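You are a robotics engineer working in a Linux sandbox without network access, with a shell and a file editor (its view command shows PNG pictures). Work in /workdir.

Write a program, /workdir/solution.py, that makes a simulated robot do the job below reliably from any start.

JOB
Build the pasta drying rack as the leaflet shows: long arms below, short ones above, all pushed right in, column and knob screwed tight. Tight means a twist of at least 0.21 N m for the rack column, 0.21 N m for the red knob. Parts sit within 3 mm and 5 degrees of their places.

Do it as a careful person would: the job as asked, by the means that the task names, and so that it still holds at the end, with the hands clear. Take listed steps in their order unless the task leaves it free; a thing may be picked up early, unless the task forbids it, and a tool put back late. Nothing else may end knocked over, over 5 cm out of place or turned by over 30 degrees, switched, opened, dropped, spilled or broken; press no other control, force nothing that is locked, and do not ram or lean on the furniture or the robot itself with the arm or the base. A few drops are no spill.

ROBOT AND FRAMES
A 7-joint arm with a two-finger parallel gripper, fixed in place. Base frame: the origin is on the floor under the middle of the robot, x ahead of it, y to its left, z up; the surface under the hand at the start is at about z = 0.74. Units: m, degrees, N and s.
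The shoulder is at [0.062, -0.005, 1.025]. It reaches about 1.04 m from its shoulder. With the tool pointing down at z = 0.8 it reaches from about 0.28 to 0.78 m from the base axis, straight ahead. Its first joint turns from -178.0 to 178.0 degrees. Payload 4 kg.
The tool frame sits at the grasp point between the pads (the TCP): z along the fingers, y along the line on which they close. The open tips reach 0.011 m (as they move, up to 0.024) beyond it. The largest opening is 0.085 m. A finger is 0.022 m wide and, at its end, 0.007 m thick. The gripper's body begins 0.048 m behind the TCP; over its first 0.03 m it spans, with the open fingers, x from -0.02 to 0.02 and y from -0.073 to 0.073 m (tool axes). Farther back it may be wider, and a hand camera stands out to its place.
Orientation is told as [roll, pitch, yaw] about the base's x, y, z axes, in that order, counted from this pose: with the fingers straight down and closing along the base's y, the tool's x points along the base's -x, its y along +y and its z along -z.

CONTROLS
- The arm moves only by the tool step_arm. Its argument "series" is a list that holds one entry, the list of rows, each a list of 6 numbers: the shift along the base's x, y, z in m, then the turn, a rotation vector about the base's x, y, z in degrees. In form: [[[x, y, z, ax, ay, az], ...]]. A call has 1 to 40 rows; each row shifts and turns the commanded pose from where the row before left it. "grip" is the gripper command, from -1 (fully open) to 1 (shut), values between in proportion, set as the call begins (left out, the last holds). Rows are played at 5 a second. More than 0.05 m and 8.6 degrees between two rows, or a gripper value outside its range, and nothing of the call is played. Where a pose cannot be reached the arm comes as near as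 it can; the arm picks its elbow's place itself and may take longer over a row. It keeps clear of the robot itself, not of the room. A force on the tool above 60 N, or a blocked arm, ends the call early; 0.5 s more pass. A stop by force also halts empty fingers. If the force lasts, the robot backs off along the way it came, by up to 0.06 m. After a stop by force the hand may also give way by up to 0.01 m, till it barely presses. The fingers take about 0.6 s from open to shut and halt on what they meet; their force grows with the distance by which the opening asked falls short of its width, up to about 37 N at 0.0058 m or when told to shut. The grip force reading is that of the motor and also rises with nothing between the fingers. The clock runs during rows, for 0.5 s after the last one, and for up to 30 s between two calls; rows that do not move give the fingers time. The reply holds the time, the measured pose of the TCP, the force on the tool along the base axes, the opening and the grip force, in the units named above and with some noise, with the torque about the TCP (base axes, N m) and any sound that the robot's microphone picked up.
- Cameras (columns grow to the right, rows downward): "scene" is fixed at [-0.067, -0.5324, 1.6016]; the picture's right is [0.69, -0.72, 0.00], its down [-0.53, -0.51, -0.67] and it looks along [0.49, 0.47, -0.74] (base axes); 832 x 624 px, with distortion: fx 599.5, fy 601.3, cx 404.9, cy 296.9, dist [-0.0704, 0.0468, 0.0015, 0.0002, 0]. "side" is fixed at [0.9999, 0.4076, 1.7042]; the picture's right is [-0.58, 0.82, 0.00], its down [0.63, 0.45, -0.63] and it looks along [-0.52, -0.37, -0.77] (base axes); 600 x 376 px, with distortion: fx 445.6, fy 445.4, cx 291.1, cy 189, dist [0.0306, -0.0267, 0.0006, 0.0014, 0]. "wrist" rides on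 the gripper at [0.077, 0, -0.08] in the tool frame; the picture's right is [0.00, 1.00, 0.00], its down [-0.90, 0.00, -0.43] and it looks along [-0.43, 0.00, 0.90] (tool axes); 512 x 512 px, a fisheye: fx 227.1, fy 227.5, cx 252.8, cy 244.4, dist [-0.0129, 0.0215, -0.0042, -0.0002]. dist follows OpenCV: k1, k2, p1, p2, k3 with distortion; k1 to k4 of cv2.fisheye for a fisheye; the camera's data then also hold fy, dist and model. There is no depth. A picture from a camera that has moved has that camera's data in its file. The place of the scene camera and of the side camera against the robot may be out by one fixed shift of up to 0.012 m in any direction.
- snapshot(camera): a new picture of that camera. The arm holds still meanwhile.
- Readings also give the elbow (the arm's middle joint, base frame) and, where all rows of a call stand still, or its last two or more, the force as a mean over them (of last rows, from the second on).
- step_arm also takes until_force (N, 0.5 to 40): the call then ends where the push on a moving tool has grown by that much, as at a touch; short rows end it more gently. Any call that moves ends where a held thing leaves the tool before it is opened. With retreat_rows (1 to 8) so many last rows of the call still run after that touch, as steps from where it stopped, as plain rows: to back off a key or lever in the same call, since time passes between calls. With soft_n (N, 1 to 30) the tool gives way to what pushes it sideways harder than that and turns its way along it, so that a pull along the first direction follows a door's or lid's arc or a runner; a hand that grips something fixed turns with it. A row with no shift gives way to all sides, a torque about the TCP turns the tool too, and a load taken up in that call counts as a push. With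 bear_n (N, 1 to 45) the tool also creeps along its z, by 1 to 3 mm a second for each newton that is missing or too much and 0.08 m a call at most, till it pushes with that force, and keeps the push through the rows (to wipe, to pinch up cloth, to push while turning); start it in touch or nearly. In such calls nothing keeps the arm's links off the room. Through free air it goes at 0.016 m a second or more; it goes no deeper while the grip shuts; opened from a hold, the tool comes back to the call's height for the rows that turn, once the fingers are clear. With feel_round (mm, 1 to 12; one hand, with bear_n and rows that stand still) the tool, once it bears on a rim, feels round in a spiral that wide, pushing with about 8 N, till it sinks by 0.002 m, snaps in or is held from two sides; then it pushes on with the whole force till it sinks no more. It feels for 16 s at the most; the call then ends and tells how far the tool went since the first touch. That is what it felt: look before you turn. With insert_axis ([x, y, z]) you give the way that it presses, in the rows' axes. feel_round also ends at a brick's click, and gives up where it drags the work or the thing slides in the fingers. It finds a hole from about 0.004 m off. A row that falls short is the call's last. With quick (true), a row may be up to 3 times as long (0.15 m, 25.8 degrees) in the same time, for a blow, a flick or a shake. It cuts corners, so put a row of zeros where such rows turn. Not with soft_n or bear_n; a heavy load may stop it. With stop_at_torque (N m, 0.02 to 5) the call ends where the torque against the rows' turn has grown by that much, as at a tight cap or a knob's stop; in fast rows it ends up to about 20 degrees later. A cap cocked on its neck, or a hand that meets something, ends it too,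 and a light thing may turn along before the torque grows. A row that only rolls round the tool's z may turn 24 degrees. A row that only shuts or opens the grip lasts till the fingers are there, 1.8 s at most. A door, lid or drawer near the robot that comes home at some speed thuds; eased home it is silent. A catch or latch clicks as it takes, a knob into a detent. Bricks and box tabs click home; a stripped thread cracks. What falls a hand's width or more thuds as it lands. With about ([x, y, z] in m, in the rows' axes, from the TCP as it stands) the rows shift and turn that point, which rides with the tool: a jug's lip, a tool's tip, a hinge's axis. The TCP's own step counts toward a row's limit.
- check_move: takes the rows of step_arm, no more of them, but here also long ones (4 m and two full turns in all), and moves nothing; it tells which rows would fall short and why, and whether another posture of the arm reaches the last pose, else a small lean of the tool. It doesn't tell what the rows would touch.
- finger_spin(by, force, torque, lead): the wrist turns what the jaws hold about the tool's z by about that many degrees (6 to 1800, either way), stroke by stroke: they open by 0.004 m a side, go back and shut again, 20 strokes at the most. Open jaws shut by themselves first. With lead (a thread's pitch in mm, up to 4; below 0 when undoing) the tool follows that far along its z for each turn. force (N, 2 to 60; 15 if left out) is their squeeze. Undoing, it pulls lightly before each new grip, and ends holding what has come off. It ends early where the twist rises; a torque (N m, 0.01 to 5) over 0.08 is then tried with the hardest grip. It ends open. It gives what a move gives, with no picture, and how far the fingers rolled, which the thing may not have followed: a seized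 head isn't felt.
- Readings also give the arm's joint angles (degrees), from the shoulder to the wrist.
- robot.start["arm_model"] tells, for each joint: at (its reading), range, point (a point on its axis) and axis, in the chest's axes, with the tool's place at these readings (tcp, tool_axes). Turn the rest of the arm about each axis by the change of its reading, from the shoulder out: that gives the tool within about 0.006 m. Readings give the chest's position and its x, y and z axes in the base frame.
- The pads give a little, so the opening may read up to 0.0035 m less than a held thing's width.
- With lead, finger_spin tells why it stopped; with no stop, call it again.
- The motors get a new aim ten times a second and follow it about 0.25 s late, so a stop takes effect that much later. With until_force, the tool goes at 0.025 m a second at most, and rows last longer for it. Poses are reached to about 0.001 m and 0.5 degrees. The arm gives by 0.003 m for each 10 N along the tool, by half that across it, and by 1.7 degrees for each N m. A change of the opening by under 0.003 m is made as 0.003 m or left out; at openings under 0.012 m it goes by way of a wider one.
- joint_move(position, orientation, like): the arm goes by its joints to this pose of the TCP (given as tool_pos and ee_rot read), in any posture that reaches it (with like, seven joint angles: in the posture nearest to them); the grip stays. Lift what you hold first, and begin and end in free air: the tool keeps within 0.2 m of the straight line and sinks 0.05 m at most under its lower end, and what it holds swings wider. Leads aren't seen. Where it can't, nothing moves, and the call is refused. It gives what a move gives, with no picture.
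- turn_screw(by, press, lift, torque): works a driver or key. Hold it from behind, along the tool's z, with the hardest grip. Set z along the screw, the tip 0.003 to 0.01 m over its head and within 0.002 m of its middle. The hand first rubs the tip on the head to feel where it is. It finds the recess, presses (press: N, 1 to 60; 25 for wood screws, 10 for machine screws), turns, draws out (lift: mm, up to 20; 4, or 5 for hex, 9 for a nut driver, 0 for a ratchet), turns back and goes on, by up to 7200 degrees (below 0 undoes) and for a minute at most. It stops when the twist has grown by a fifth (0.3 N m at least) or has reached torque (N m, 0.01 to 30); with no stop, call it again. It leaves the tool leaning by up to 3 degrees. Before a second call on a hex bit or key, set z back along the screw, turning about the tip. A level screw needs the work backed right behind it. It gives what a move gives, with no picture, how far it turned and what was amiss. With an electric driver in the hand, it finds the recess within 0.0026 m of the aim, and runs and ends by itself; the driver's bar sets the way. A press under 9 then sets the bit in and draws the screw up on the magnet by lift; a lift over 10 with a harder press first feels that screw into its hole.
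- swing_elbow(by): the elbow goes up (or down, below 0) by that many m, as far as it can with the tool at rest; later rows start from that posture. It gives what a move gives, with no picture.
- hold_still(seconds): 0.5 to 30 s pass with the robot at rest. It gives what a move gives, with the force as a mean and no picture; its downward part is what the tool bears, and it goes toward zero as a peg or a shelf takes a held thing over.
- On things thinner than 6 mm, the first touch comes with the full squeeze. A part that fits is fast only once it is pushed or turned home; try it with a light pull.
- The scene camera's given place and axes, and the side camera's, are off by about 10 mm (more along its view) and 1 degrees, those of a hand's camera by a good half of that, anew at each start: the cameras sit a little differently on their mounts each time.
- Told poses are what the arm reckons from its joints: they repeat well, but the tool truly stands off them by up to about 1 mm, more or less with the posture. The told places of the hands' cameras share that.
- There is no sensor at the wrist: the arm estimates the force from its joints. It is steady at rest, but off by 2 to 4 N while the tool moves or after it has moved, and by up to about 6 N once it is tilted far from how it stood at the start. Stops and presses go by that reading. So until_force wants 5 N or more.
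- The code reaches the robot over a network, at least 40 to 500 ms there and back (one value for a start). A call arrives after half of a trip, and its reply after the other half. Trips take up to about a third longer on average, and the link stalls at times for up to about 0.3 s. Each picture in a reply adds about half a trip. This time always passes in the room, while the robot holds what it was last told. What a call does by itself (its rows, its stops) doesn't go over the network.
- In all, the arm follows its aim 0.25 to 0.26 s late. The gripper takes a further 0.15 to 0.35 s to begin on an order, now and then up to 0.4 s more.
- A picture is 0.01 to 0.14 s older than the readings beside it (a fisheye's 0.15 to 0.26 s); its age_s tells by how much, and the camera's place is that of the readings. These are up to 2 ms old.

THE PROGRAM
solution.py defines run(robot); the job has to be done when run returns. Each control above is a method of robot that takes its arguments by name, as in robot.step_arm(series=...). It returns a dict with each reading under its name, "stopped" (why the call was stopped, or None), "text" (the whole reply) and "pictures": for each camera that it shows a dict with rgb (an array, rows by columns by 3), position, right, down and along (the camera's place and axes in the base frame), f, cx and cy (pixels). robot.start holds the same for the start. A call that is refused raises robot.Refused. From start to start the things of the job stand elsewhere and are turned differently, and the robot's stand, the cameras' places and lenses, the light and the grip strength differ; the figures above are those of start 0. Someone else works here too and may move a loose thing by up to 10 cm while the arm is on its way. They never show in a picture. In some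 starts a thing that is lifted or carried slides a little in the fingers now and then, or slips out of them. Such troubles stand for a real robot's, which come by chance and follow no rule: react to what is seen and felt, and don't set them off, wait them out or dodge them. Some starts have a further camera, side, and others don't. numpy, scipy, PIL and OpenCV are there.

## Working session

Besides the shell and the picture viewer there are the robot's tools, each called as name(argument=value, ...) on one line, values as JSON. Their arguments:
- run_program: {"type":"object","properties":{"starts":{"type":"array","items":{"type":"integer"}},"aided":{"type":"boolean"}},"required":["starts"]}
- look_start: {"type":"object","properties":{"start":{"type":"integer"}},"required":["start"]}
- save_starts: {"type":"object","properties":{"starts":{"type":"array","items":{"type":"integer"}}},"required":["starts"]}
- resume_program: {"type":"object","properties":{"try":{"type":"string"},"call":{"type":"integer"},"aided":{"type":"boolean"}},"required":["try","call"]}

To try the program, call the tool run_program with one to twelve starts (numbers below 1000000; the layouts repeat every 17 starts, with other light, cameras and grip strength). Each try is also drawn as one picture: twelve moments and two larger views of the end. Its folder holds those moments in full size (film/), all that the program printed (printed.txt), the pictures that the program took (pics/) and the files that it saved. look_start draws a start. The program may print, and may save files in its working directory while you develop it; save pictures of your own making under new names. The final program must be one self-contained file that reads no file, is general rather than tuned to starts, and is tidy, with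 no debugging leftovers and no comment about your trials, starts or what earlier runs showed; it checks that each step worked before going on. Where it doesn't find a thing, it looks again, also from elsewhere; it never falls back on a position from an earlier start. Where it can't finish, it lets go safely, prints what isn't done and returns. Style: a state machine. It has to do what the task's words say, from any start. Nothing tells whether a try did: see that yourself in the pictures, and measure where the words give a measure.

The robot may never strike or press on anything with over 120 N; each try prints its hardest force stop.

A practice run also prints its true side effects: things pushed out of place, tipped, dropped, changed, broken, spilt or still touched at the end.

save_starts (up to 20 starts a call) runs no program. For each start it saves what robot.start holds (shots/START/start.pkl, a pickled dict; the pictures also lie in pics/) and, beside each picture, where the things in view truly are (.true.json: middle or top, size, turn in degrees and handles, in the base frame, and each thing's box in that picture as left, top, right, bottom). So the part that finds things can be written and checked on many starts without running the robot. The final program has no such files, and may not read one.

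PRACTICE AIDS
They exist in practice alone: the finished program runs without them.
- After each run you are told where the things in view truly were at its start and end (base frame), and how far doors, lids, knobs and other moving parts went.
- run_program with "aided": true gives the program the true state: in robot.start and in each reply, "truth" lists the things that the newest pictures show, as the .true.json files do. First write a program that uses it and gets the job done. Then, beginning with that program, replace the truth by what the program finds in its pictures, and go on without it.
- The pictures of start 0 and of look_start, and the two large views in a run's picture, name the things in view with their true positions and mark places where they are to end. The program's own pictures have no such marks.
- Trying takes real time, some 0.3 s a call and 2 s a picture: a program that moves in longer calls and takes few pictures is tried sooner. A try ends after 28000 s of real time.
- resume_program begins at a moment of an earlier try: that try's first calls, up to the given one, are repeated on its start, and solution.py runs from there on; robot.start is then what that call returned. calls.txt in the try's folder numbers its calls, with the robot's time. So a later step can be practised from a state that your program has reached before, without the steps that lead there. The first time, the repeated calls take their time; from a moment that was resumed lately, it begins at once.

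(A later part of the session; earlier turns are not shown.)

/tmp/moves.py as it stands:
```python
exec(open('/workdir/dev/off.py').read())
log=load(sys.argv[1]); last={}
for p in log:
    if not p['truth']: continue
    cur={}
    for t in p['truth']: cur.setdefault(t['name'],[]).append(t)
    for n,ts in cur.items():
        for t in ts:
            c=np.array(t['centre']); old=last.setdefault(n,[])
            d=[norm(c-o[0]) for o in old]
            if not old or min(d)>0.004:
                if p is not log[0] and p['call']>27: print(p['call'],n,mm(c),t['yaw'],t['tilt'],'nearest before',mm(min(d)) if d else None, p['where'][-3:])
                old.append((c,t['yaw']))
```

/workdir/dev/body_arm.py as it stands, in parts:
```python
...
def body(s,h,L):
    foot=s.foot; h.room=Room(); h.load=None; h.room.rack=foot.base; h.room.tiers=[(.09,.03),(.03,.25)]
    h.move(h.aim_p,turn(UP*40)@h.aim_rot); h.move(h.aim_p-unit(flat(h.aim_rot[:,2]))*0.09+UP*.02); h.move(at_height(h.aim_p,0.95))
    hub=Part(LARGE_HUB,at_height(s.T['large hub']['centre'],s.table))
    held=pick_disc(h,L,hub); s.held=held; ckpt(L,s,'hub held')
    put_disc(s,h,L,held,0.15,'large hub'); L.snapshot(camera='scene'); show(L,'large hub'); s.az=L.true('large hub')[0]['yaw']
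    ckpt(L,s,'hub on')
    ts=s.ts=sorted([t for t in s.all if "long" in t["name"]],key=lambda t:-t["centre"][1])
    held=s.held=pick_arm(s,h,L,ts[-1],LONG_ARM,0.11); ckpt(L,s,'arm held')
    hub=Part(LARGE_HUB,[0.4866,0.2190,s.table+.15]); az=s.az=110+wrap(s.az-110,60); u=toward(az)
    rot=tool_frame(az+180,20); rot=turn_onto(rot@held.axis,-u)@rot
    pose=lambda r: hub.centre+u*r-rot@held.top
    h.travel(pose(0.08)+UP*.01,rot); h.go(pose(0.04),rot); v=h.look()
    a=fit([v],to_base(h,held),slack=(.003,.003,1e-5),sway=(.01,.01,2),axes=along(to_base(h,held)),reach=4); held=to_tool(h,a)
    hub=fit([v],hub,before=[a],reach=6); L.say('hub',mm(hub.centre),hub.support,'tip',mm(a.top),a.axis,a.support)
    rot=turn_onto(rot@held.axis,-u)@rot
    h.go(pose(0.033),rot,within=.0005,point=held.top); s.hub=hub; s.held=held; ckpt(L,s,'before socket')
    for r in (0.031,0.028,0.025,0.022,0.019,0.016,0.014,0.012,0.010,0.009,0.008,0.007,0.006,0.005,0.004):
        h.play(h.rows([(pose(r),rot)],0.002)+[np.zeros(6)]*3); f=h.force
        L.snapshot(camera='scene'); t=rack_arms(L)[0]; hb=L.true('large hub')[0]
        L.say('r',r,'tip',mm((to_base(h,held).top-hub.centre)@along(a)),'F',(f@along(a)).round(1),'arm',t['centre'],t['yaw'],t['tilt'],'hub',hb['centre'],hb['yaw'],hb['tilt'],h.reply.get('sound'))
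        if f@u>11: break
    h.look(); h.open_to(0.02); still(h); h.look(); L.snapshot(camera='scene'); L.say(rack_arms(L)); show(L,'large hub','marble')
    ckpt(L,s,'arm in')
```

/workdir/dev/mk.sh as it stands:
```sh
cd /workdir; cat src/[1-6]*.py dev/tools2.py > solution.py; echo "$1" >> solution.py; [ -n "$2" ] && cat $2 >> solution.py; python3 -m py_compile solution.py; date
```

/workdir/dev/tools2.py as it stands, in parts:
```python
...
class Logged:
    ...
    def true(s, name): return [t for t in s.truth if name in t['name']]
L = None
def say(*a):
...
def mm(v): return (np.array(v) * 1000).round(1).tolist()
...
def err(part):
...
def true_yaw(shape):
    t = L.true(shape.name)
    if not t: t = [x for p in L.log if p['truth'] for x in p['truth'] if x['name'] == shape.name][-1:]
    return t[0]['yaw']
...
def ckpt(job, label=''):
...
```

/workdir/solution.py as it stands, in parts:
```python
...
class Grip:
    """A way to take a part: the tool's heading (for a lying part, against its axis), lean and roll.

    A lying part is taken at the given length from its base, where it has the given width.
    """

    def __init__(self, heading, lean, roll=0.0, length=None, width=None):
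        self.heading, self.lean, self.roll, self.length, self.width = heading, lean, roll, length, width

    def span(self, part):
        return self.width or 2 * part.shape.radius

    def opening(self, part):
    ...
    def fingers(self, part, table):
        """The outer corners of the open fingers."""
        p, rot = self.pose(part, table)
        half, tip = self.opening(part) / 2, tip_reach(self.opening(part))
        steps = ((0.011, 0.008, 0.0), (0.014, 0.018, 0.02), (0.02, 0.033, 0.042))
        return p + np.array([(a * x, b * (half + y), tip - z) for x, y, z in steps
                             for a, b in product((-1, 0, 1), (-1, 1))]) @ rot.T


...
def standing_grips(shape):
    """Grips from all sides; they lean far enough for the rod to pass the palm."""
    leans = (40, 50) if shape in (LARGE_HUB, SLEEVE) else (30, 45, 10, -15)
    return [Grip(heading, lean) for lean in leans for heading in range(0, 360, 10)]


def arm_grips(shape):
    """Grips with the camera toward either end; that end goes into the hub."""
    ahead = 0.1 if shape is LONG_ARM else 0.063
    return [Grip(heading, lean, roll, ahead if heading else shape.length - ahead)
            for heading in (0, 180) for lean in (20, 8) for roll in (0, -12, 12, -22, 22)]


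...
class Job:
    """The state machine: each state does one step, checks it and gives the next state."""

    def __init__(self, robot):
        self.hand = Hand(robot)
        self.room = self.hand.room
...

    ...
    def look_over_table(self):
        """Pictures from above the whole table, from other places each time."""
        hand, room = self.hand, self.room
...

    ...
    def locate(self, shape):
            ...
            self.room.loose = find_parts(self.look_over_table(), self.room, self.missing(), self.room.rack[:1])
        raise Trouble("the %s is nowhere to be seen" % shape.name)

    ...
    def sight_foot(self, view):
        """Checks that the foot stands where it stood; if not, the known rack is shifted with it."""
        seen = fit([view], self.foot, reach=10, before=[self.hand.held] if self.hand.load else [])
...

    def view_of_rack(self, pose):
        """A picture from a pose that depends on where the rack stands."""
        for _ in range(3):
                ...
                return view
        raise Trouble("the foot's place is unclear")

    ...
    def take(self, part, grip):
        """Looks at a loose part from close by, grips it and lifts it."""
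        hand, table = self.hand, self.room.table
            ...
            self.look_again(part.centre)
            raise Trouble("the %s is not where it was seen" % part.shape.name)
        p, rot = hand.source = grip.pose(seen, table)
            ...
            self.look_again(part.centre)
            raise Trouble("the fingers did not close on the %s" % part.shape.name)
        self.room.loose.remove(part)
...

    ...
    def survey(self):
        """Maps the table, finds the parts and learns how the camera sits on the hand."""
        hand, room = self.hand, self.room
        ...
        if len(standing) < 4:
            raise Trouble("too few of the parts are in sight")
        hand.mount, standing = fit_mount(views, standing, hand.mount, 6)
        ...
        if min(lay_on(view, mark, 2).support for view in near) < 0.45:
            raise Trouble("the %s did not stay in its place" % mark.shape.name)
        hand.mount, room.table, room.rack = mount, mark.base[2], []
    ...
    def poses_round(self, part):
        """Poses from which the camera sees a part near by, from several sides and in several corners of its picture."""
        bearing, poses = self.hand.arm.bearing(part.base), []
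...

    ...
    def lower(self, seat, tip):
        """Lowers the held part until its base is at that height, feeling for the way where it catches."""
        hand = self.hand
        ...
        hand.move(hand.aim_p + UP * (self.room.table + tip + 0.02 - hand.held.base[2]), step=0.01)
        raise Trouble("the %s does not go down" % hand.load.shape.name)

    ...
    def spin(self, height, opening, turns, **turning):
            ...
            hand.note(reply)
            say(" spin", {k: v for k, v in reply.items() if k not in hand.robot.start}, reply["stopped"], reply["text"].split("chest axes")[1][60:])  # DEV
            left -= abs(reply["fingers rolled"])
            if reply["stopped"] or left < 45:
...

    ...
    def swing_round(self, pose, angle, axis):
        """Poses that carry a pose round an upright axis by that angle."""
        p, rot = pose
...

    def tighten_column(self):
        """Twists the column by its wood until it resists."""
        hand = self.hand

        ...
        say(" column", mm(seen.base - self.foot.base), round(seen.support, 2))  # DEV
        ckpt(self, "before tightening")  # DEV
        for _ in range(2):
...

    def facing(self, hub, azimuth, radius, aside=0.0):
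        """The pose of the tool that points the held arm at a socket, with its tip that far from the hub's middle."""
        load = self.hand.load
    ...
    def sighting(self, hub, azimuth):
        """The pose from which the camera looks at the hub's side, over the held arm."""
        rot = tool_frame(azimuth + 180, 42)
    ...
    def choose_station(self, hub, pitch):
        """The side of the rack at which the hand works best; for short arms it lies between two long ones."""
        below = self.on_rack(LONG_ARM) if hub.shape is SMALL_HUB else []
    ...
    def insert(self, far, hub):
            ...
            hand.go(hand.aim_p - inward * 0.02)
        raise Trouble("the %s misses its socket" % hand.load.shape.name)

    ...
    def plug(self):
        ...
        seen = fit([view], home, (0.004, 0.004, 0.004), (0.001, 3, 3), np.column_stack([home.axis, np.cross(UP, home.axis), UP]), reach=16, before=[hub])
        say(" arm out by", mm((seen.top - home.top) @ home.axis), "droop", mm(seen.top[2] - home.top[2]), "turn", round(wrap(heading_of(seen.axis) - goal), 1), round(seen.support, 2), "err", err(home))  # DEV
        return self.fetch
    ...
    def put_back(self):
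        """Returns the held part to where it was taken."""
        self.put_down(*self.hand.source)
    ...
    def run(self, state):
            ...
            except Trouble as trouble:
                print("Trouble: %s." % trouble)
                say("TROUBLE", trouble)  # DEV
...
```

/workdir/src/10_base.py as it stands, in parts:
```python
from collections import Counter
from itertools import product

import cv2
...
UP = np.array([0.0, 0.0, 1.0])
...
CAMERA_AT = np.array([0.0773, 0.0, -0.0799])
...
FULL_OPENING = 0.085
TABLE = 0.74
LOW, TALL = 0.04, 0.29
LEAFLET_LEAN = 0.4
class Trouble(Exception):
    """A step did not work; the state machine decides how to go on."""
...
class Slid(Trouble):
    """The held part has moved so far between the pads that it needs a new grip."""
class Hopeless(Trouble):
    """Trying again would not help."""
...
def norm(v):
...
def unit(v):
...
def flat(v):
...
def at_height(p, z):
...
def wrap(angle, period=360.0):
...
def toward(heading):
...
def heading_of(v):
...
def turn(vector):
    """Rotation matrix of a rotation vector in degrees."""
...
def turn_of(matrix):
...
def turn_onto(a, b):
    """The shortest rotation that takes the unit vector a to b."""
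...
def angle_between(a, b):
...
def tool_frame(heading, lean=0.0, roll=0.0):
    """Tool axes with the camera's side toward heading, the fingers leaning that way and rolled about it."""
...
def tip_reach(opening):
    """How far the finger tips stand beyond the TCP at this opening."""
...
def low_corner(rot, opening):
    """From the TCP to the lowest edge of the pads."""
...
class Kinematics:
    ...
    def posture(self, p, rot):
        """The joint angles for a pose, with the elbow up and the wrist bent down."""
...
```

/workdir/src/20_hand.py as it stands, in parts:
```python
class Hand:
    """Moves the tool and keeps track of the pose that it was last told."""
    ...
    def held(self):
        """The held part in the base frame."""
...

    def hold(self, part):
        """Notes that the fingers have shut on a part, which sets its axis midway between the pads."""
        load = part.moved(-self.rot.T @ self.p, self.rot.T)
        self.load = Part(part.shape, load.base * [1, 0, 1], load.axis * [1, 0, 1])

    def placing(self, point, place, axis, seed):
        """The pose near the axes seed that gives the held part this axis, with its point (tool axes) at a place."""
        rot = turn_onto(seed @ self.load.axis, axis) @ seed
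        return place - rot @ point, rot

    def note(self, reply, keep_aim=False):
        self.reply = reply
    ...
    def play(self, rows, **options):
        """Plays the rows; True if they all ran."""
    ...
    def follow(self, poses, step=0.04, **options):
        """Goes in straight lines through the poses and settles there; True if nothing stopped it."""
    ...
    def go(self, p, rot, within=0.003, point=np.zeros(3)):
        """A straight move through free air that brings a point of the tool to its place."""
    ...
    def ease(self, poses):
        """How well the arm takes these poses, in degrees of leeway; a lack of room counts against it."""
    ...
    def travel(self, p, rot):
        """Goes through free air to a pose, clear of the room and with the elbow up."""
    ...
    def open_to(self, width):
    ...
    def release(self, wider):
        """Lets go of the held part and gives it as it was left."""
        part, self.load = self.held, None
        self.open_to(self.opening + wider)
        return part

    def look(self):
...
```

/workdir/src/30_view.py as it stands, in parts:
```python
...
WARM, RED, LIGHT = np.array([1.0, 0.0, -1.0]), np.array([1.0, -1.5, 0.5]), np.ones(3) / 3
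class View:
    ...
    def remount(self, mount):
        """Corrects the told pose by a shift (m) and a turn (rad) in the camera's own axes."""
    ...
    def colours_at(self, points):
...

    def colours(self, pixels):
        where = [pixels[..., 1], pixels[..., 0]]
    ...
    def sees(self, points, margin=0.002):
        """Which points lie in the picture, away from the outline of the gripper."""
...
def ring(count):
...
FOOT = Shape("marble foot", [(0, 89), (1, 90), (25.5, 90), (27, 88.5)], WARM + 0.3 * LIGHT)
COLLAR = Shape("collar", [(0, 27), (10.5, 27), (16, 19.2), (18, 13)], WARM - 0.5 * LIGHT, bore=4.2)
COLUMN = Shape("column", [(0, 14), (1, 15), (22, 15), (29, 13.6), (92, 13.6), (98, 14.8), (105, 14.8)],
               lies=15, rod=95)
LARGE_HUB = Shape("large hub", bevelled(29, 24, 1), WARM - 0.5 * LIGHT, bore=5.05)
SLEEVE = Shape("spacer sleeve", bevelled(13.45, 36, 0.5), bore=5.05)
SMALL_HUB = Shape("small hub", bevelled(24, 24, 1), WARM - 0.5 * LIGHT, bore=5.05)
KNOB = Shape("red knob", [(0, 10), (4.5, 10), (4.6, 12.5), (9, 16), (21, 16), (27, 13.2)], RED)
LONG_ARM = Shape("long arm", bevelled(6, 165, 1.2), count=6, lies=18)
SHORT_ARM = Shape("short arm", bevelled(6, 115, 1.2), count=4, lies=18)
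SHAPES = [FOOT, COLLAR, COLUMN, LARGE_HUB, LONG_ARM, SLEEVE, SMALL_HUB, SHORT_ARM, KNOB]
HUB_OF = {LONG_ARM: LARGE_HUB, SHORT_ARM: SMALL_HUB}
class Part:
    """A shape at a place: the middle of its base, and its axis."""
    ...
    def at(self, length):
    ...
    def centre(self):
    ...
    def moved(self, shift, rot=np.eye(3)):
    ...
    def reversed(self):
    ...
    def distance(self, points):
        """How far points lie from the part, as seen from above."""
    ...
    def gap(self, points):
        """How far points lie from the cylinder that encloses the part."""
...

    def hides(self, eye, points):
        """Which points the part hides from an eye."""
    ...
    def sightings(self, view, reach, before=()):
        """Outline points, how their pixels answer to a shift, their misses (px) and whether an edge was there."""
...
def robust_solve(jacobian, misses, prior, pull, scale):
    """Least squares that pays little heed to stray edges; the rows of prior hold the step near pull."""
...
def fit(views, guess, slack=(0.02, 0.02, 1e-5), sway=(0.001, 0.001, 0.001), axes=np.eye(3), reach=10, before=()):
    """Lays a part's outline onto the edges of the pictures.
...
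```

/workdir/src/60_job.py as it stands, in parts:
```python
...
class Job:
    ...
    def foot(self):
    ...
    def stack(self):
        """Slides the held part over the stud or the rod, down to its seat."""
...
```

```bash
cd /workdir; for r in 022_start3 022_start1 022_start2 022_start4 021_start7 021_start1; do echo == $r; python3 /tmp/moves.py $r | awk '{print}' | grep -v "view_of_rack\|aim_at\|plug\|stack\|stand_col\|spin" | cut -c1-150 | head -14; grep -c . runs/$r/notes.txt; grep "dropped at\|TROUBLE" runs/$r/notes.txt | cut -c1-110 | head -8; done
```

```text
== 022_start3
54 rack column [583.0, -421.0, 754.0] 136.0 90 nearest before 53.6 ['put_down', 'look_again', 'look_at']
68 rack column [486.0, -390.0, 754.0] 151.0 90 nearest before 101.8 ['put_down', 'look_again', 'look_at']
409 long rack arm [413.0, -54.0, 899.0] 10.0 92 nearest before 4.1 ['search', 'look_again', 'look_at']
409 long rack arm [485.0, 7.0, 900.0] -110.0 88 nearest before 9.5 ['search', 'look_again', 'look_at']
409 long rack arm [470.0, 99.0, 900.0] -52.0 88 nearest before 7.8 ['search', 'look_again', 'look_at']
409 long rack arm [379.0, 132.0, 900.0] 11.0 88 nearest before 6.1 ['search', 'look_again', 'look_at']
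409 long rack arm [307.0, 71.0, 900.0] 70.0 88 nearest before 6.7 ['search', 'look_again', 'look_at']
409 long rack arm [323.0, -22.0, 899.0] 129.0 88 nearest before 9.2 ['search', 'look_again', 'look_at']
480 long rack arm [422.0, -52.0, 899.0] 16.0 92 nearest before 5.1 ['run', 'fetch', 'take']
480 long rack arm [304.0, 61.0, 900.0] 76.0 88 nearest before 4.0 ['run', 'fetch', 'take']
480 short rack arm [462.0, 36.0, 959.0] 87.0 94 nearest before 6.1 ['run', 'fetch', 'take']
483 long rack arm [461.0, 108.0, 900.0] -44.0 88 nearest before 5.0 ['take', 'look_again', 'look_at']
329
[154] TROUBLE the long arm is not where it was seen
[166] TROUBLE the fingers did not close on the long arm
[215] TROUBLE a move was stopped: stopped in row 18: the arm was blocked (hand on something outside); the comm
[217] TROUBLE a move was stopped: stopped in row 3: the arm was blocked (hand on something outside); the comma
[221] TROUBLE a move did not arrive: stopped in row 2: the arm was blocked (hand on something outside); the co
[247] TROUBLE a move was stopped: stopped in row 18: the arm was blocked; the commanded pose is now the measur
[280] TROUBLE the long arm is not where it was seen
[293] TROUBLE the fingers did not close on the long arm
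== 022_start1
52 rack column [913.0, 143.0, 754.0] -3.0 91 nearest before 18.0 ['take', 'look_again', 'look_at']
68 rack column [798.0, 95.0, 754.0] 30.0 91 nearest before 108.7 ['put_down', 'look_again', 'look_at']
502 marble foot [485.0, 269.0, 768.0] -93.0 0 nearest before 72.8 ['search', 'look_again', 'look_at']
502 dark foot collar [485.0, 270.0, 776.0] 66.0 0 nearest before 72.2 ['search', 'look_again', 'look_at']
502 large hub [485.0, 269.0, 902.0] -87.0 0 nearest before 69.7 ['search', 'look_again', 'look_at']
502 long rack arm [401.0, 315.0, 899.0] -119.0 92 nearest before 42.2 ['search', 'look_again', 'look_at']
502 long rack arm [406.0, 217.0, 899.0] -56.0 92 nearest before 65.8 ['search', 'look_again', 'look_at']
502 long rack arm [489.0, 174.0, 899.0] 2.0 92 nearest before 84.1 ['search', 'look_again', 'look_at']
502 long rack arm [570.0, 227.0, 899.0] -116.0 88 nearest before 51.4 ['search', 'look_again', 'look_at']
502 long rack arm [566.0, 320.0, 899.0] -58.0 88 nearest before 27.3 ['search', 'look_again', 'look_at']
502 long rack arm [478.0, 365.0, 899.0] -176.0 92 nearest before 47.0 ['search', 'look_again', 'look_at']
502 spacer sleeve [485.0, 269.0, 932.0] -85.0 0 nearest before 69.7 ['search', 'look_again', 'look_at']
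502 small hub [485.0, 269.0, 962.0] 153.0 0 nearest before 68.9 ['search', 'look_again', 'look_at']
502 short rack arm [518.0, 330.0, 959.0] 151.0 93 nearest before 31.8 ['search', 'look_again', 'look_at']
289
[52] TROUBLE the fingers did not close on the column
[492] TROUBLE the red knob does not go down
[498] TROUBLE the foot is not in sight
[499] TROUBLE the red knob slipped out of the fingers
[499] CKPT dropped at [0.505 0.239 1.083] t 1027.4
[526] TROUBLE the red knob is not where it was seen
[545] TROUBLE the red knob is not where it was seen
== 022_start2
65 rack column [849.0, 141.0, 754.0] -10.0 91 nearest before 6.1 ['take', 'look_again', 'look_at']
79 rack column [297.0, 756.0, 754.0] 100.0 90 nearest before 821.7 ['search', 'look_again', 'look_at']
95
[65] TROUBLE the fingers did not close on the column
[76] TROUBLE the column slipped out of the fingers
[76] CKPT dropped at [0.278 0.738 0.779] t 205.5
[182] TROUBLE a move did not arrive: out of reach
== 022_start4
58 rack column [796.0, 128.0, 754.0] 168.0 91 nearest before 18.7 ['put_down', 'look_again', 'look_at']
69 rack column [979.0, -73.0, 754.0] -26.0 91 nearest before 271.8 ['search', 'look_again', 'look_at']
39
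[66] TROUBLE the column slipped out of the fingers
[66] CKPT dropped at [ 0.805 -0.003  0.85 ] t 169.2
[121] TROUBLE the column is nowhere to be seen
[173] TROUBLE the column is nowhere to be seen
[224] TROUBLE the column is nowhere to be seen
[275] TROUBLE the column is nowhere to be seen
== 021_start7
56 rack column [631.0, -163.0, 754.0] -176.0 91 nearest before 8.5 ['put_down', 'look_again', 'look_at']
70 rack column [705.0, -260.0, 754.0] -111.0 91 nearest before 122.0 ['put_down', 'look_again', 'look_at']
225 long rack arm [573.0, 181.0, 897.0] -115.0 86 nearest before 4.5 ['put_down', 'look_again', 'look_at']
225 long rack arm [565.0, 274.0, 897.0] -56.0 86 nearest before 5.0 ['put_down', 'look_again', 'look_at']
399 small hub [1012.0, -419.0, 764.0] 151.0 90 nearest before 735.7 ['search', 'look_again', 'look_at']
247
[207] TROUBLE the long arm missed its socket
[217] TROUBLE the long arm missed its socket
[283] TROUBLE the long arm missed its socket
[295] TROUBLE the long arm missed its socket
[319] TROUBLE the long arm missed its socket
[353] TROUBLE the long arm missed its socket
[394] TROUBLE a move was stopped: stopped in row 12: the held thing left the tool; the commanded pose is now t
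[395] TROUBLE the small hub slipped out of the fingers
== 021_start1
58 rack column [797.0, 143.0, 754.0] -154.0 91 nearest before 98.0 ['put_down', 'look_again', 'look_at']
84
[131] TROUBLE the arm finds no way to the pose
[136] TROUBLE the arm finds no way to the pose
[155] TROUBLE the arm finds no way to the pose
[160] TROUBLE the arm finds no way to the pose
[179] TROUBLE the arm finds no way to the pose
```

```bash
cd /workdir; cat > src/40_find.py <<'EOF'


# ---------------------------------------------------------------- finding things

class Plan:
    """A square of a level plane, as a grid of cells."""

    def __init__(self, middle, half, cell):
        self.corner, self.cell = np.array(middle) - [half, half, 0.0], cell
        steps = np.arange(int(2 * half / cell)) * cell
        self.points = self.corner + np.stack(np.meshgrid(steps, steps, 0.0, indexing="ij"), -1)[:, :, 0]

    def read(self, grid, points):
        cells = np.clip(np.rint((points - self.corner) / self.cell).astype(int), 0, len(grid) - 1)
        return grid[cells[..., 0], cells[..., 1]]

    def tones(self, view, blend):
        return cv2.GaussianBlur(view.tones_at(self.points, blend).astype(np.float32), (0, 0), 0.8)

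    def distance_to(self, mask):
        return cv2.distanceTransform((~mask).astype(np.uint8), cv2.DIST_L2, 5) * self.cell

    def bare(self, view):
        """The cells that a picture shows, and those that are the table's top: wide even areas of the coldest tone."""
        seen = view.sees(self.points, 0.004) & (unit(view.p - self.points)[..., 2] > 0.42)
        tone = np.where(seen, self.tones(view, WARM), np.float32(9))
        even = seen & (tone - cv2.erode(tone, np.ones((9, 9), np.uint8)) < 0.2)
        count, labels = cv2.connectedComponents((self.distance_to(~even) > 0.02).astype(np.uint8))
        level = np.percentile(tone[seen], 5)
        cold = np.isin(labels, [k for k in range(1, count) if np.median(tone[labels == k]) < level + 0.3])
        return seen, even & ((self.distance_to(cold) < 0.025) | (tone < level + 0.2))


class Room:
    """The table, the loose parts on it, and what the hand has to keep clear of: the rack, the leaflet, the wall."""

    def __init__(self, base):
        self.base, self.table = base, TABLE
        self.plan = Plan(base + [0.3, 0.0, self.table], 1.0, 0.006)
        self.to_tall = self.to_wall = self.to_edge = np.ones(self.plan.points.shape[:2])
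        self.taken = self.to_tall < 0
        self.loose, self.rack = [], []

    def chart(self, views):
        """Maps the table's edge, what is taken up on it, and the big things that stand on it or behind it."""
        plan = self.plan
        looks, votes = np.sum([plan.bare(view) for view in views], axis=0)
        bare, wide = votes > 0, np.argwhere(plan.distance_to(2 * votes <= looks) > 0.03)[:, ::-1]
        if not len(wide):
            raise Trouble("the table is not in sight")
        top = cv2.fillConvexPoly(np.zeros(bare.shape, np.uint8), cv2.convexHull(wide), 1) > 0
        top = plan.distance_to(top) < 0.035
        behind = np.any([plan.read(top, self.base + (plan.points - self.base) * share)
                         for share in np.linspace(0.2, 1, 30)], axis=0)
        depth = plan.distance_to(bare | ~behind)
        labels = cv2.connectedComponents((depth > 0.04).astype(np.uint8))[1]
        tall = (plan.distance_to(np.isin(labels, labels[depth > 0.125])) < 0.055) & ~bare
        self.to_tall = plan.distance_to(tall) - plan.distance_to(~tall)
        self.to_wall, self.to_edge = plan.distance_to(tall & ~top) - 0.035, plan.distance_to(~top & ~tall)
        self.taken = ~bare & (self.to_edge > 0)

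    def renew(self, views):
        """Brings the map of what is taken up in line with new pictures."""
        looks, votes = np.sum([self.plan.bare(view) for view in views], axis=0)
        self.taken = np.where(looks > 1, self.to_edge > 0, self.taken) & (votes == 0)

    def remove(self, part):
        """Notes that a loose part has left its place; a cradle stays."""
        self.loose = [other for other in self.loose if other is not part]
        if not self.cradled(part):
            self.taken &= part.distance(self.plan.points) > 0.015

    def cradled(self, part):
        heights = np.array([part.base[2], part.top[2]]) - self.table
        return part.shape in HUB_OF and np.abs(heights - part.shape.lies).max() < 0.004

    def floor(self, points):
        """The height of what lies under these points: the table or the foot."""
        return self.table + FOOT.length * any(foot.distance(points).min() < 0 for foot in self.rack[:1])

    def usable(self, points, margin):
        return (self.plan.read(self.to_edge, points) > margin) & (self.plan.read(self.to_tall, points) > 0)

    def clearance(self, points, low):
        """How far points are from the tall things, from the rack and, with low, from the layer of loose parts."""
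        height = points[..., 2] - self.table
        under = points - unit(flat(points - self.base)) * LEAFLET_LEAN * height.clip(0, TALL)[..., None]
        tall = np.minimum(self.plan.read(self.to_tall, under), self.plan.read(self.to_wall, points) + 0.035)
        return np.min([np.maximum(tall, height - TALL), *([height - LOW] if low else []),
                       *(part.gap(points) for part in self.rack)], axis=0)

    def space_round(self, part):
        """A map of the distance to whatever else than this part is on the table."""
        points = self.plan.points
        taken = self.taken & (part.distance(points) > 0.012)
        for other in self.loose + self.rack[:2]:
            if other is not part:
                taken |= other.distance(points) < 0.002
        return self.plan.distance_to(taken)


def standing_match(plan, tone, places, view, shape):
    """How much a part standing at each place would stand out from its surroundings."""
    smear = flat(places - view.p)[:, None] * shape.length / 2 / (view.p[2] - places[0, 2])
    spokes = ring(16)
    inner = places[:, None] + spokes * 0.7 * shape.radius
    outer = places[:, None] + spokes * (shape.radius + 0.006) + smear * np.sign((spokes * smear).sum(2, keepdims=True))
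    inner, outer = np.sort(plan.read(tone, inner)), np.sort(plan.read(tone, outer))
    return (inner[:, 3] + inner.mean(1) - outer[:, -6] - outer.mean(1)) / 2


def lying_match(plan, tone, places, shape, heading):
    """How much a part lying at each place with this heading would stand out from its surroundings."""
    along, aside, width = toward(heading), toward(heading + 90), shape.radius - 0.005
    spine = np.outer(np.linspace(-1, 1, 9), along) * (shape.length / 2 - 0.007)
    sides = np.vstack([spine + aside * side * (1.4 * shape.radius + 0.004) for side in (1, -1)])
    ends = np.outer([-1, -1, 1, 1], along) * (shape.length / 2 + 0.008) + np.outer([-1, 1, -1, 1], aside) * width
    inner, sides, ends = (plan.read(tone, places[:, None] + x) for x in (spine, sides, ends))
    return (inner.min(1) + inner.mean(1)) / 2 - np.maximum(np.sort(sides)[:, -6], np.sort(ends)[:, -2])


def proposals(view, shape, room, taken, lying, height, margin):
    """Places at which the picture may show a part with its middle that high over the table, the likeliest first."""
    spread = 1.1 * (view.p[2] - room.table - height)
    plan = Plan(at_height(view.p, room.table + height), spread + 0.1, 0.002)
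    places = plan.points[::2, ::2].reshape(-1, 3)
    places = places[(np.linalg.norm(flat(places - view.p), axis=1) < spread) & room.usable(places, margin)]
    for part in taken:
        places = places[part.distance(places) > 0.006]
    places = places[view.sees(places)]
    if not len(places):
        return []
    tone = plan.tones(view, shape.blend)
    tone = np.clip(tone - np.percentile(plan.read(tone, places), 30), 0.0, 1.2)
    places = places[plan.read(cv2.dilate(tone, np.ones((5, 5), np.uint8)), places) > 0.25]
    if not len(places):
        return []
    if lying:
        headings = np.arange(0, 180, 3 if shape.lies else 15)
        matches = np.array([lying_match(plan, tone, places, shape, heading) for heading in headings])
        match, axes = matches.max(0), np.array([toward(heading) for heading in headings])[matches.argmax(0)]
    else:
        match, axes = standing_match(plan, tone, places, view, shape), np.tile(UP, (len(places), 1))
    found = []
    while len(found) < shape.count + 3 and match.max() > 0.25:
        best = match.argmax()
        found.append((Part(shape, places[best] - axes[best] * shape.length / 2, axes[best]), match[best]))
        match[np.linalg.norm(places - places[best], axis=1) < 0.02] = 0
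    return found


def lay_on(view, guess, reach, height=1e-5):
    """Fits a part that has kept its height and its slope."""
    return fit([view], guess, (0.02, 0.02, height), (0.001, 0.001, 5 if guess.lying else 0.001), reach=reach)


def warmth(view, part):
    """How much warmer a part looks along its middle than the table round it."""
    spine = part.base + np.outer(np.linspace(0.1, 0.9, 17), part.top - part.base)
    around = (spine[:, None] + ring(12) * 0.1).reshape(-1, 3)
    return float(np.median(view.tones_at(spine, WARM)) - np.percentile(view.tones_at(around, WARM), 15))


def rod_first(view, column):
    """The column turned so that its axis points to the end at which the picture shows the rod."""
    def rod_tone(part):
        spine = part.base + np.outer(np.linspace(0.12, 0.18, 14), part.axis)
        tones = view.tones_at(spine[:, None] + np.outer(np.arange(-9, 10) * 0.002, np.cross(UP, part.axis)), WARM)
        return np.median(tones[:, 5:-5] - np.maximum(tones[:, :-10], tones[:, 10:]), axis=0).max()
    return max(column, column.reversed(), key=rod_tone)


def ranked_finds(views, shape, room, taken, lying, height, margin):
    """Outlines laid on the proposals of each picture, with what they are worth."""
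    for view in views:
        for guess, match in proposals(view, shape, room, taken, lying, height, margin):
            part = lay_on(view, guess, 6, height=0.003)
            if shape is COLUMN:
                part = lay_on(view, rod_first(view, part), 4, height=0.003)
            slant = norm(flat(part.centre - view.p)) / (view.p[2] - room.table)
            hidden = any(other.hides(view.p, part.centre[None])[0] for other in room.rack[1:])
            worth = part.support * min(1.0, match / 0.6) - 0.1 * slant - 0.3 * hidden
            yield worth, part.moved(UP * (room.table + height - part.centre[2]))


def find_parts(views, room, wanted):
    """The parts that the pictures show as they are laid out; wanted lists a shape once for each part of it."""
    found, wanted = [], list(wanted)
    for kinds in ([FOOT], [LONG_ARM], [SHORT_ARM], [COLUMN], [KNOB], [COLLAR, LARGE_HUB, SMALL_HUB], [SLEEVE]):
        ranked = [entry for shape in kinds if shape in wanted for entry in
                  ranked_finds(views, shape, room, found, bool(shape.lies), shape.lies or shape.length / 2, 0.03)]
        for worth, part in sorted(ranked, key=lambda entry: -entry[0]):
            if worth > 0.3 and part.shape in wanted and all(other.distance(part.centre) > 0.006 for other in found):
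                found.append(part)
                wanted.remove(part.shape)
    return found


def find_strays(views, room, shape):
    """Places where a part may have come to rest in any way, the likeliest first, each with its possible poses."""
    rests = [(True, shape.radius), (True, shape.radius + FOOT.length)] if shape.lies else [(True, shape.radius)]
    rests += [(True, shape.lies)] if shape in HUB_OF else [(False, shape.length / 2)]
    taken = [part for part in room.loose if not part.lying] + room.rack[1:3]
    ranked = [entry for rest in rests for entry in ranked_finds(views, shape, room, taken, *rest, 0.01)]
    places = []
    for worth, part in sorted(ranked, key=lambda entry: -entry[0]):
        if worth > 0.15 and not any(part.overlaps(other) for other in room.loose):
            same = [poses for poses in places if norm(flat(poses[0].centre - part.centre)) < 0.025]
            same[0].append(part) if same else places.append([part])
    return places


def fit_mount(views, parts, mount, reach):
    """Finds how the camera truly sits on the hand, and the table's height, from several views of standing parts."""
    parts, rise = list(parts), 0.0
    prior = np.diag(1 / np.r_[[0.006] * 3, [0.012] * 3, 0.002, [0.03] * 2 * len(parts)])
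    for span in [r for r in (16, 16, 10, 6, 6, 4, 3, 2, 2) if r <= reach]:
        rows, misses = [], []
        for view in views:
            view.remount(mount)
            for k, part in enumerate(parts):
                if angle_between(view.p - part.centre, UP) > 55:
                    continue
                points, slopes, miss, seen = part.sightings(view, span)
                own = np.kron(np.eye(len(parts))[k], slopes[:, :2])
                row = np.hstack([-slopes @ view.rot, -np.cross(points - view.p, slopes) @ view.rot, slopes[:, 2:], own])
                rows.append(row[seen])
                misses.append(miss[seen])
        step = robust_solve(np.vstack(rows), np.concatenate(misses), prior,
                            np.r_[-mount, -rise, np.zeros(2 * len(parts))], max(0.6, span / 3))
        mount, rise = mount + step[:6], rise + step[6]
        parts = [part.moved(np.r_[shift, step[6]]) for part, shift in zip(parts, step[7:].reshape(-1, 2))]
    return mount, parts


def socket_match(view, hub, azimuths):
    """How much darker than its rim an open socket would look at each azimuth of a hub's side."""
    def lights(spots, sunk):
        angles = np.radians(azimuths)[:, None] + np.arcsin(spots[:, 0] / hub.shape.radius)
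        points = np.stack([np.cos(angles), np.sin(angles), 0 * angles], -1) * (hub.shape.radius - sunk)
        points = (points + np.outer(spots[:, 1] + 0.00125, UP)) @ turn_onto(UP, hub.axis).T + hub.centre
        return np.log(view.colours_at(points)[..., 0] + view.haze)
    rim = lights(np.vstack([ring(12) * 0.0075, ring(12) * 0.009]), 0.0)
    return np.sort(rim)[:, :20].mean(1) - lights(np.vstack([ring(6) * 0.002, ring(12) * 0.0045]), 0.001).mean(1)


def turn_of_arms(view, arms, middle):
    """By how many degrees the arms of a hub stand turned from where they are held to be."""
    spines = np.array([arm.at(s) - middle for arm in arms for s in np.linspace(0.04, arm.shape.length - 0.005, 12)])
    lanes = spines + unit(np.cross(UP, spines)) * np.array([-0.009, -0.005, 0.005, 0.009])[:, None, None]

    def match(angle):
        tones = view.tones_at(middle + lanes @ turn(UP * angle).T, WARM)
        return np.median(tones[1] + tones[2] - tones[0] - tones[3])
    return max(np.arange(-30, 30, 0.5), key=match)
EOF
python3 - <<'EOF'
import re
p='/workdir/src/30_view.py'; s=open(p).read()
s=s.replace('''    def colours(self, pixels):''','''    def tones_at(self, points, blend):
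        return self.tone(self.colours_at(points), blend)

    def colours(self, pixels):''')
s=s.replace('''    def hides(self, eye, points):''','''    def overlaps(self, other):
        """Whether two finds are one and the same thing."""
        return np.median(other.distance(self.base + np.outer(np.linspace(0, 1, 5), self.top - self.base))) < 0.004

    def hides(self, eye, points):''')
open(p,'w').write(s)
EOF
```

```text
(no output)
```

```bash
cd /workdir; cat > src/50_grip.py <<'EOF'


# ---------------------------------------------------------------- grips

class Grip:
    """A way to take a part: the tool's heading (for a lying part, against its axis), lean and roll.

    A lying part is taken at the given length from its base, where it has the given width.
    """

    def __init__(self, heading, lean, roll=0.0, length=None, width=None):
        self.heading, self.lean, self.roll, self.length, self.width = heading, lean, roll, length, width

    def span(self, part):
        return self.width or 2 * part.shape.radius

    def opening(self, part):
        return self.span(part) + (0.010 if self.span(part) < 0.02 else 0.016)

    def axes(self, part):
        if self.length is None:
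            return tool_frame(self.heading, self.lean)
        slope = turn_onto(unit(flat(part.axis)), part.axis)
        return slope @ tool_frame(heading_of(part.axis) + self.heading, self.lean, self.roll)

    def depth(self, part, room):
        """How far the tips can reach past the axis of a lying part."""
        rot, point, half = self.axes(part), part.at(self.length), self.opening(part) / 2 + 0.007
        floor = room.floor(point + np.outer([-half, 0, half], rot[:, 1]))
        return min((point[2] - floor - 0.0018 - 0.011 * abs(rot[2, 0]) - half * abs(rot[2, 1])) / -rot[2, 2], 0.007)

    def pose(self, part, room, back=0.0):
        """The pose of the tool at the grip, or that far before it on the steepest way in between the fingers."""
        rot = self.axes(part)
        if self.length is None:
            p = part.base + UP * 0.004 - low_corner(rot, self.span(part))
        else:
            p = part.at(self.length) + rot[:, 2] * (self.depth(part, room) - tip_reach(self.span(part)))
        return p + unit(UP - rot[:, 1] * rot[2, 1]) * back, rot

    def fingers(self, part, room):
        """The outer corners of the open fingers."""
        p, rot = self.pose(part, room)
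        half, tip = self.opening(part) / 2, tip_reach(self.opening(part))
        steps = ((0.011, 0.008, 0.0), (0.014, 0.018, 0.02), (0.02, 0.033, 0.042))
        return p + np.array([(a * x, b * (half + y), tip - z) for x, y, z in steps
                             for a, b in product((-1, 0, 1), (-1, 1))]) @ rot.T


def standing_grips(shape):
    """Grips from all sides; they lean far enough for the rod to pass the palm."""
    leans = (40, 50) if shape in (LARGE_HUB, SLEEVE) else (30, 45, 10, -15)
    return [Grip(heading, lean) for lean in leans for heading in range(0, 360, 10)]


def erecting_grips(shape):
    """Grips on a lying part that lean so far that the hand can stand it up."""
    length, width = (0.06, 0.0275) if shape is COLUMN else (shape.length / 2, None)
    return [Grip(heading, lean, roll, length, width) for lean in (45, 32) for roll in (0, -12, 12)
            for heading in (180, 0)[:1 + shape.reversible]]


def carrying_grips(shape):
    """Grips near the point of balance, for moving a lying part to a better place."""
    length, width = (0.122, 0.0095) if shape is COLUMN else (shape.length / 2, None)
    return [Grip(heading, lean, roll, length, width) for lean in (0, 20, 40) for roll in (0, -15, 15, -30, 30)
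            for heading in (0, 180)]


def arm_grips(shape, cradled):
    """Grips with the camera toward either end; that end goes into the hub."""
    if cradled:
        ways = product([0.1 if shape is LONG_ARM else 0.063], (20, 8), (0, -12, 12, -22, 22))
    else:
        ways = product((0.11, 0.13) if shape is LONG_ARM else (0.063, 0.085), (0, 10, 20), (0, -10, 10))
    return [Grip(heading, lean, roll, ahead if heading else shape.length - ahead)
            for ahead, lean, roll in ways for heading in (0, 180)]
EOF
python3 - <<'EOF'
p='/workdir/src/20_hand.py'; s=open(p).read()
old=s[s.index('    def hold(self, part):'):s.index('    def placing(')]
new='''    def hold(self, part):
        """Notes that the fingers have shut on a part, which sets its axis midway between the pads.

        An arm then counts as pointing to the camera's side, any other reversible part as pointing to the wrist.
        """
        load = part.moved(-self.rot.T @ self.p, self.rot.T)
        load = Part(part.shape, load.base * [1, 0, 1], load.axis * [1, 0, 1])
        backward = load.axis[0] < 0 if part.shape in HUB_OF else load.axis[2] > 0
        self.load = load.reversed() if part.shape.reversible and backward else load

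'''
s=s.replace(old,new)
open(p,'w').write(s)
EOF
cat > src/60_job.py <<'EOF'


# ---------------------------------------------------------------- handling

SEAT = {COLLAR: 0.027, COLUMN: 0.045, LARGE_HUB: 0.150, SLEEVE: 0.174, SMALL_HUB: 0.210, KNOB: 0.234}
REST = {**SEAT, COLUMN: 0.050, KNOB: 0.241}
STUD_TOP, ROD_TOP = 0.057, 0.245
SOCKET_DEPTH, SOCKET_PLAY = 0.017, 2.0
THREAD_PITCH = 1.25


def swing_round(pose, angle, middle):
    """Poses that carry a pose round an upright axis by that angle."""
    p, rot = pose
    steps = np.linspace(0, angle, 2 + int(abs(angle) / 5.1))[1:]
    return [(middle + turn(UP * step) @ (p - middle), turn(UP * step) @ rot) for step in steps]


class Bench:
    """Looking, taking and leaving: what the states of the job have in common."""

    def __init__(self, robot):
        self.hand = Hand(robot)
        self.room = self.hand.room
        self.rounds = 0
        self.wood = 0.0
        self.origin = None
        self.last_place = {}
        self.failed_grips = []

    @property
    def foot(self):
        return self.room.rack[0]

    def on_rack(self, shape):
        return [part for part in self.room.rack if part.shape is shape]

    def missing(self):
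        """The shapes of the parts that are not yet on the rack, in the leaflet's order."""
        left = Counter({shape: shape.count for shape in SHAPES})
        return list((left - Counter(part.shape for part in self.room.rack)).elements())

    def seated(self, shape, heights=SEAT):
        return Part(shape, self.foot.base + UP * heights[shape])

    def look_over_table(self):
        """Pictures from above the whole table, from other places each time."""
        hand, room = self.hand, self.room
        radius, lean, offset = ((0.46, 25, 0), (0.6, 25, 13), (0.36, 15, -13))[self.rounds % 3]
        self.rounds += 1
        bearings = np.array([70, 43, 16, -11, -38]) + offset
        hand.open_to(FULL_OPENING)
        views = []
        for bearing in bearings if hand.arm.bearing(hand.p) > 16 else bearings[::-1]:
            hand.travel(room.base + toward(bearing) * radius + UP * (room.table + 0.34), tool_frame(bearing, lean))
            views.append(hand.look())
        return views

    def look_at(self, place, distance, wish=UP):
        """A picture of a place, from as near to the wished direction as the arm and the rack allow."""
        def pose(rot):
            return place - rot[:, 2] * distance - rot @ CAMERA_AT, rot

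        def worth(rot):
            hidden = any(part.hides(place - rot[:, 2] * distance, place[None])[0]
                         for part in self.room.rack if part.gap(place) > 0.005)
            return self.hand.ease([pose(rot)]) - 0.7 * angle_between(-rot[:, 2], wish) - 25 * hidden
        ways = [turn_onto(UP, wish) @ tool_frame(heading, lean)
                for lean in (0, 18, -18, 36, 54) for heading in range(0, 360, 20)]
        self.hand.travel(*pose(max(ways, key=worth)))
        return self.hand.look()

    def is_there(self, part, view, support):
        """Whether a fitted part is truly what the picture shows; an empty cradle has edges like an arm's."""
        return part.support >= support and (part.shape not in HUB_OF or warmth(view, part) > 0.7 * self.wood)

    def study(self, guesses):
        """Looks at a place from two sides; gives the part as it lies there, if one of the guesses leads to it."""
        first = guesses[0]
        side = np.cross(UP, first.axis if first.lying else flat(first.centre - self.room.base))
        views = [self.look_at(first.centre, 0.2, unit(UP + 0.4 * sign * unit(side))) for sign in (1, -1)]
        if not first.shape.reversible and first.shape is not COLUMN:
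            guesses = guesses + [guess.reversed() for guess in guesses]
        part = max((fit(views, guess, (0.02, 0.02, 0.015), (10, 10, 10), reach=16, before=self.room.rack[1:])
                    for guess in guesses), key=lambda part: part.support)
        say(" study", part.shape.name, mm(part.centre), part.axis, round(part.support, 2), round(warmth(views[0], part) / self.wood, 2), "err", err(part))  # DEV
        if not self.is_there(part, views[0], 0.45) or any(part.overlaps(other) for other in self.room.loose):
            return None
        self.room.renew(views)
        if part.shape is COLUMN:
            return rod_first(views[0], part)
        return part.reversed() if part.shape.reversible and part.axis[2] < -0.7 else part

    def centre_rack(self, place):
        shift = flat(place - self.foot.base)
        self.room.rack = [part.moved(shift) for part in self.room.rack]

    def sight_foot(self, view):
        """Checks that the foot stands where it stood; if not, the known rack is shifted with it."""
        before = self.room.rack[1:] + ([self.hand.held] if self.hand.load else [])
        seen = fit([view], self.foot, reach=10, before=before)
        say(" foot", mm(seen.base - self.foot.base), round(seen.support, 2))  # DEV
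        if seen.support >= 0.4 and norm(seen.base - self.foot.base) < 0.004:
            if len(self.room.rack) == 1:
                self.centre_rack(seen.base)
            return True
        if seen.support < 0.4:
            view = self.look_at(self.foot.base, 0.5)
            guesses = [self.foot] + find_parts([view], self.room, [FOOT])
            seen = max((fit([view], guess, reach=10, before=before) for guess in guesses), key=lambda foot: foot.support)
            if seen.support < 0.3:
                raise Trouble("the foot is not in sight")
        self.centre_rack(seen.base)
        return False

    def view_of_rack(self, pose):
        """A picture from a pose that depends on where the rack stands."""
        for _ in range(3):
            self.hand.travel(*pose())
            view = self.hand.look()
            if self.sight_foot(view):
                return view
        raise Trouble("the foot's place is unclear")

    def rate(self, part, grip, space):
        """How good a grip is: the arm's ease, less what the fingers lack of free space and of depth."""
        room, (p, rot), fingers = self.room, grip.pose(part, self.room), grip.fingers(part, self.room)
        rating = self.hand.ease([(p, rot), grip.pose(part, room, 0.04)])
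        if not room.cradled(part):
            free = np.min(np.maximum(room.plan.read(space, fingers), fingers[:, 2] - room.table - LOW))
            rating -= 1500 * max(0.012 - free, 0.0)
        if grip.length is not None:
            rating -= 2000 * max(0.004 - grip.depth(part, room), 0.0)
        return rating - 30 * sum(norm(p - place) < 0.015 and norm(turn_of(rot @ axes.T)) < 35
                                 for place, axes in self.failed_grips)

    def ranked_grips(self, part, grips):
        """The grips with their ratings, the best first; the first in the list shows the usual way to lean."""
        space = self.room.space_round(part)
        ratings = [self.rate(part, grip, space) - 0.4 * abs(grip.lean - grips[0].lean) - 0.4 * abs(grip.roll)
                   for grip in grips]
        return sorted(zip(grips, ratings), key=lambda entry: -entry[1])

    def take(self, part, grip):
        """Looks at a loose part from close by, grips it and lifts it."""
        hand, room = self.hand, self.room
        say("take", part.shape.name, mm(part.centre), vars(grip))  # DEV
        self.last_place[part.shape] = part.centre
        self.failed_grips.append(grip.pose(part, room))
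        hand.open_to(grip.opening(part))
        hand.travel(*grip.pose(part, room, 0.04))
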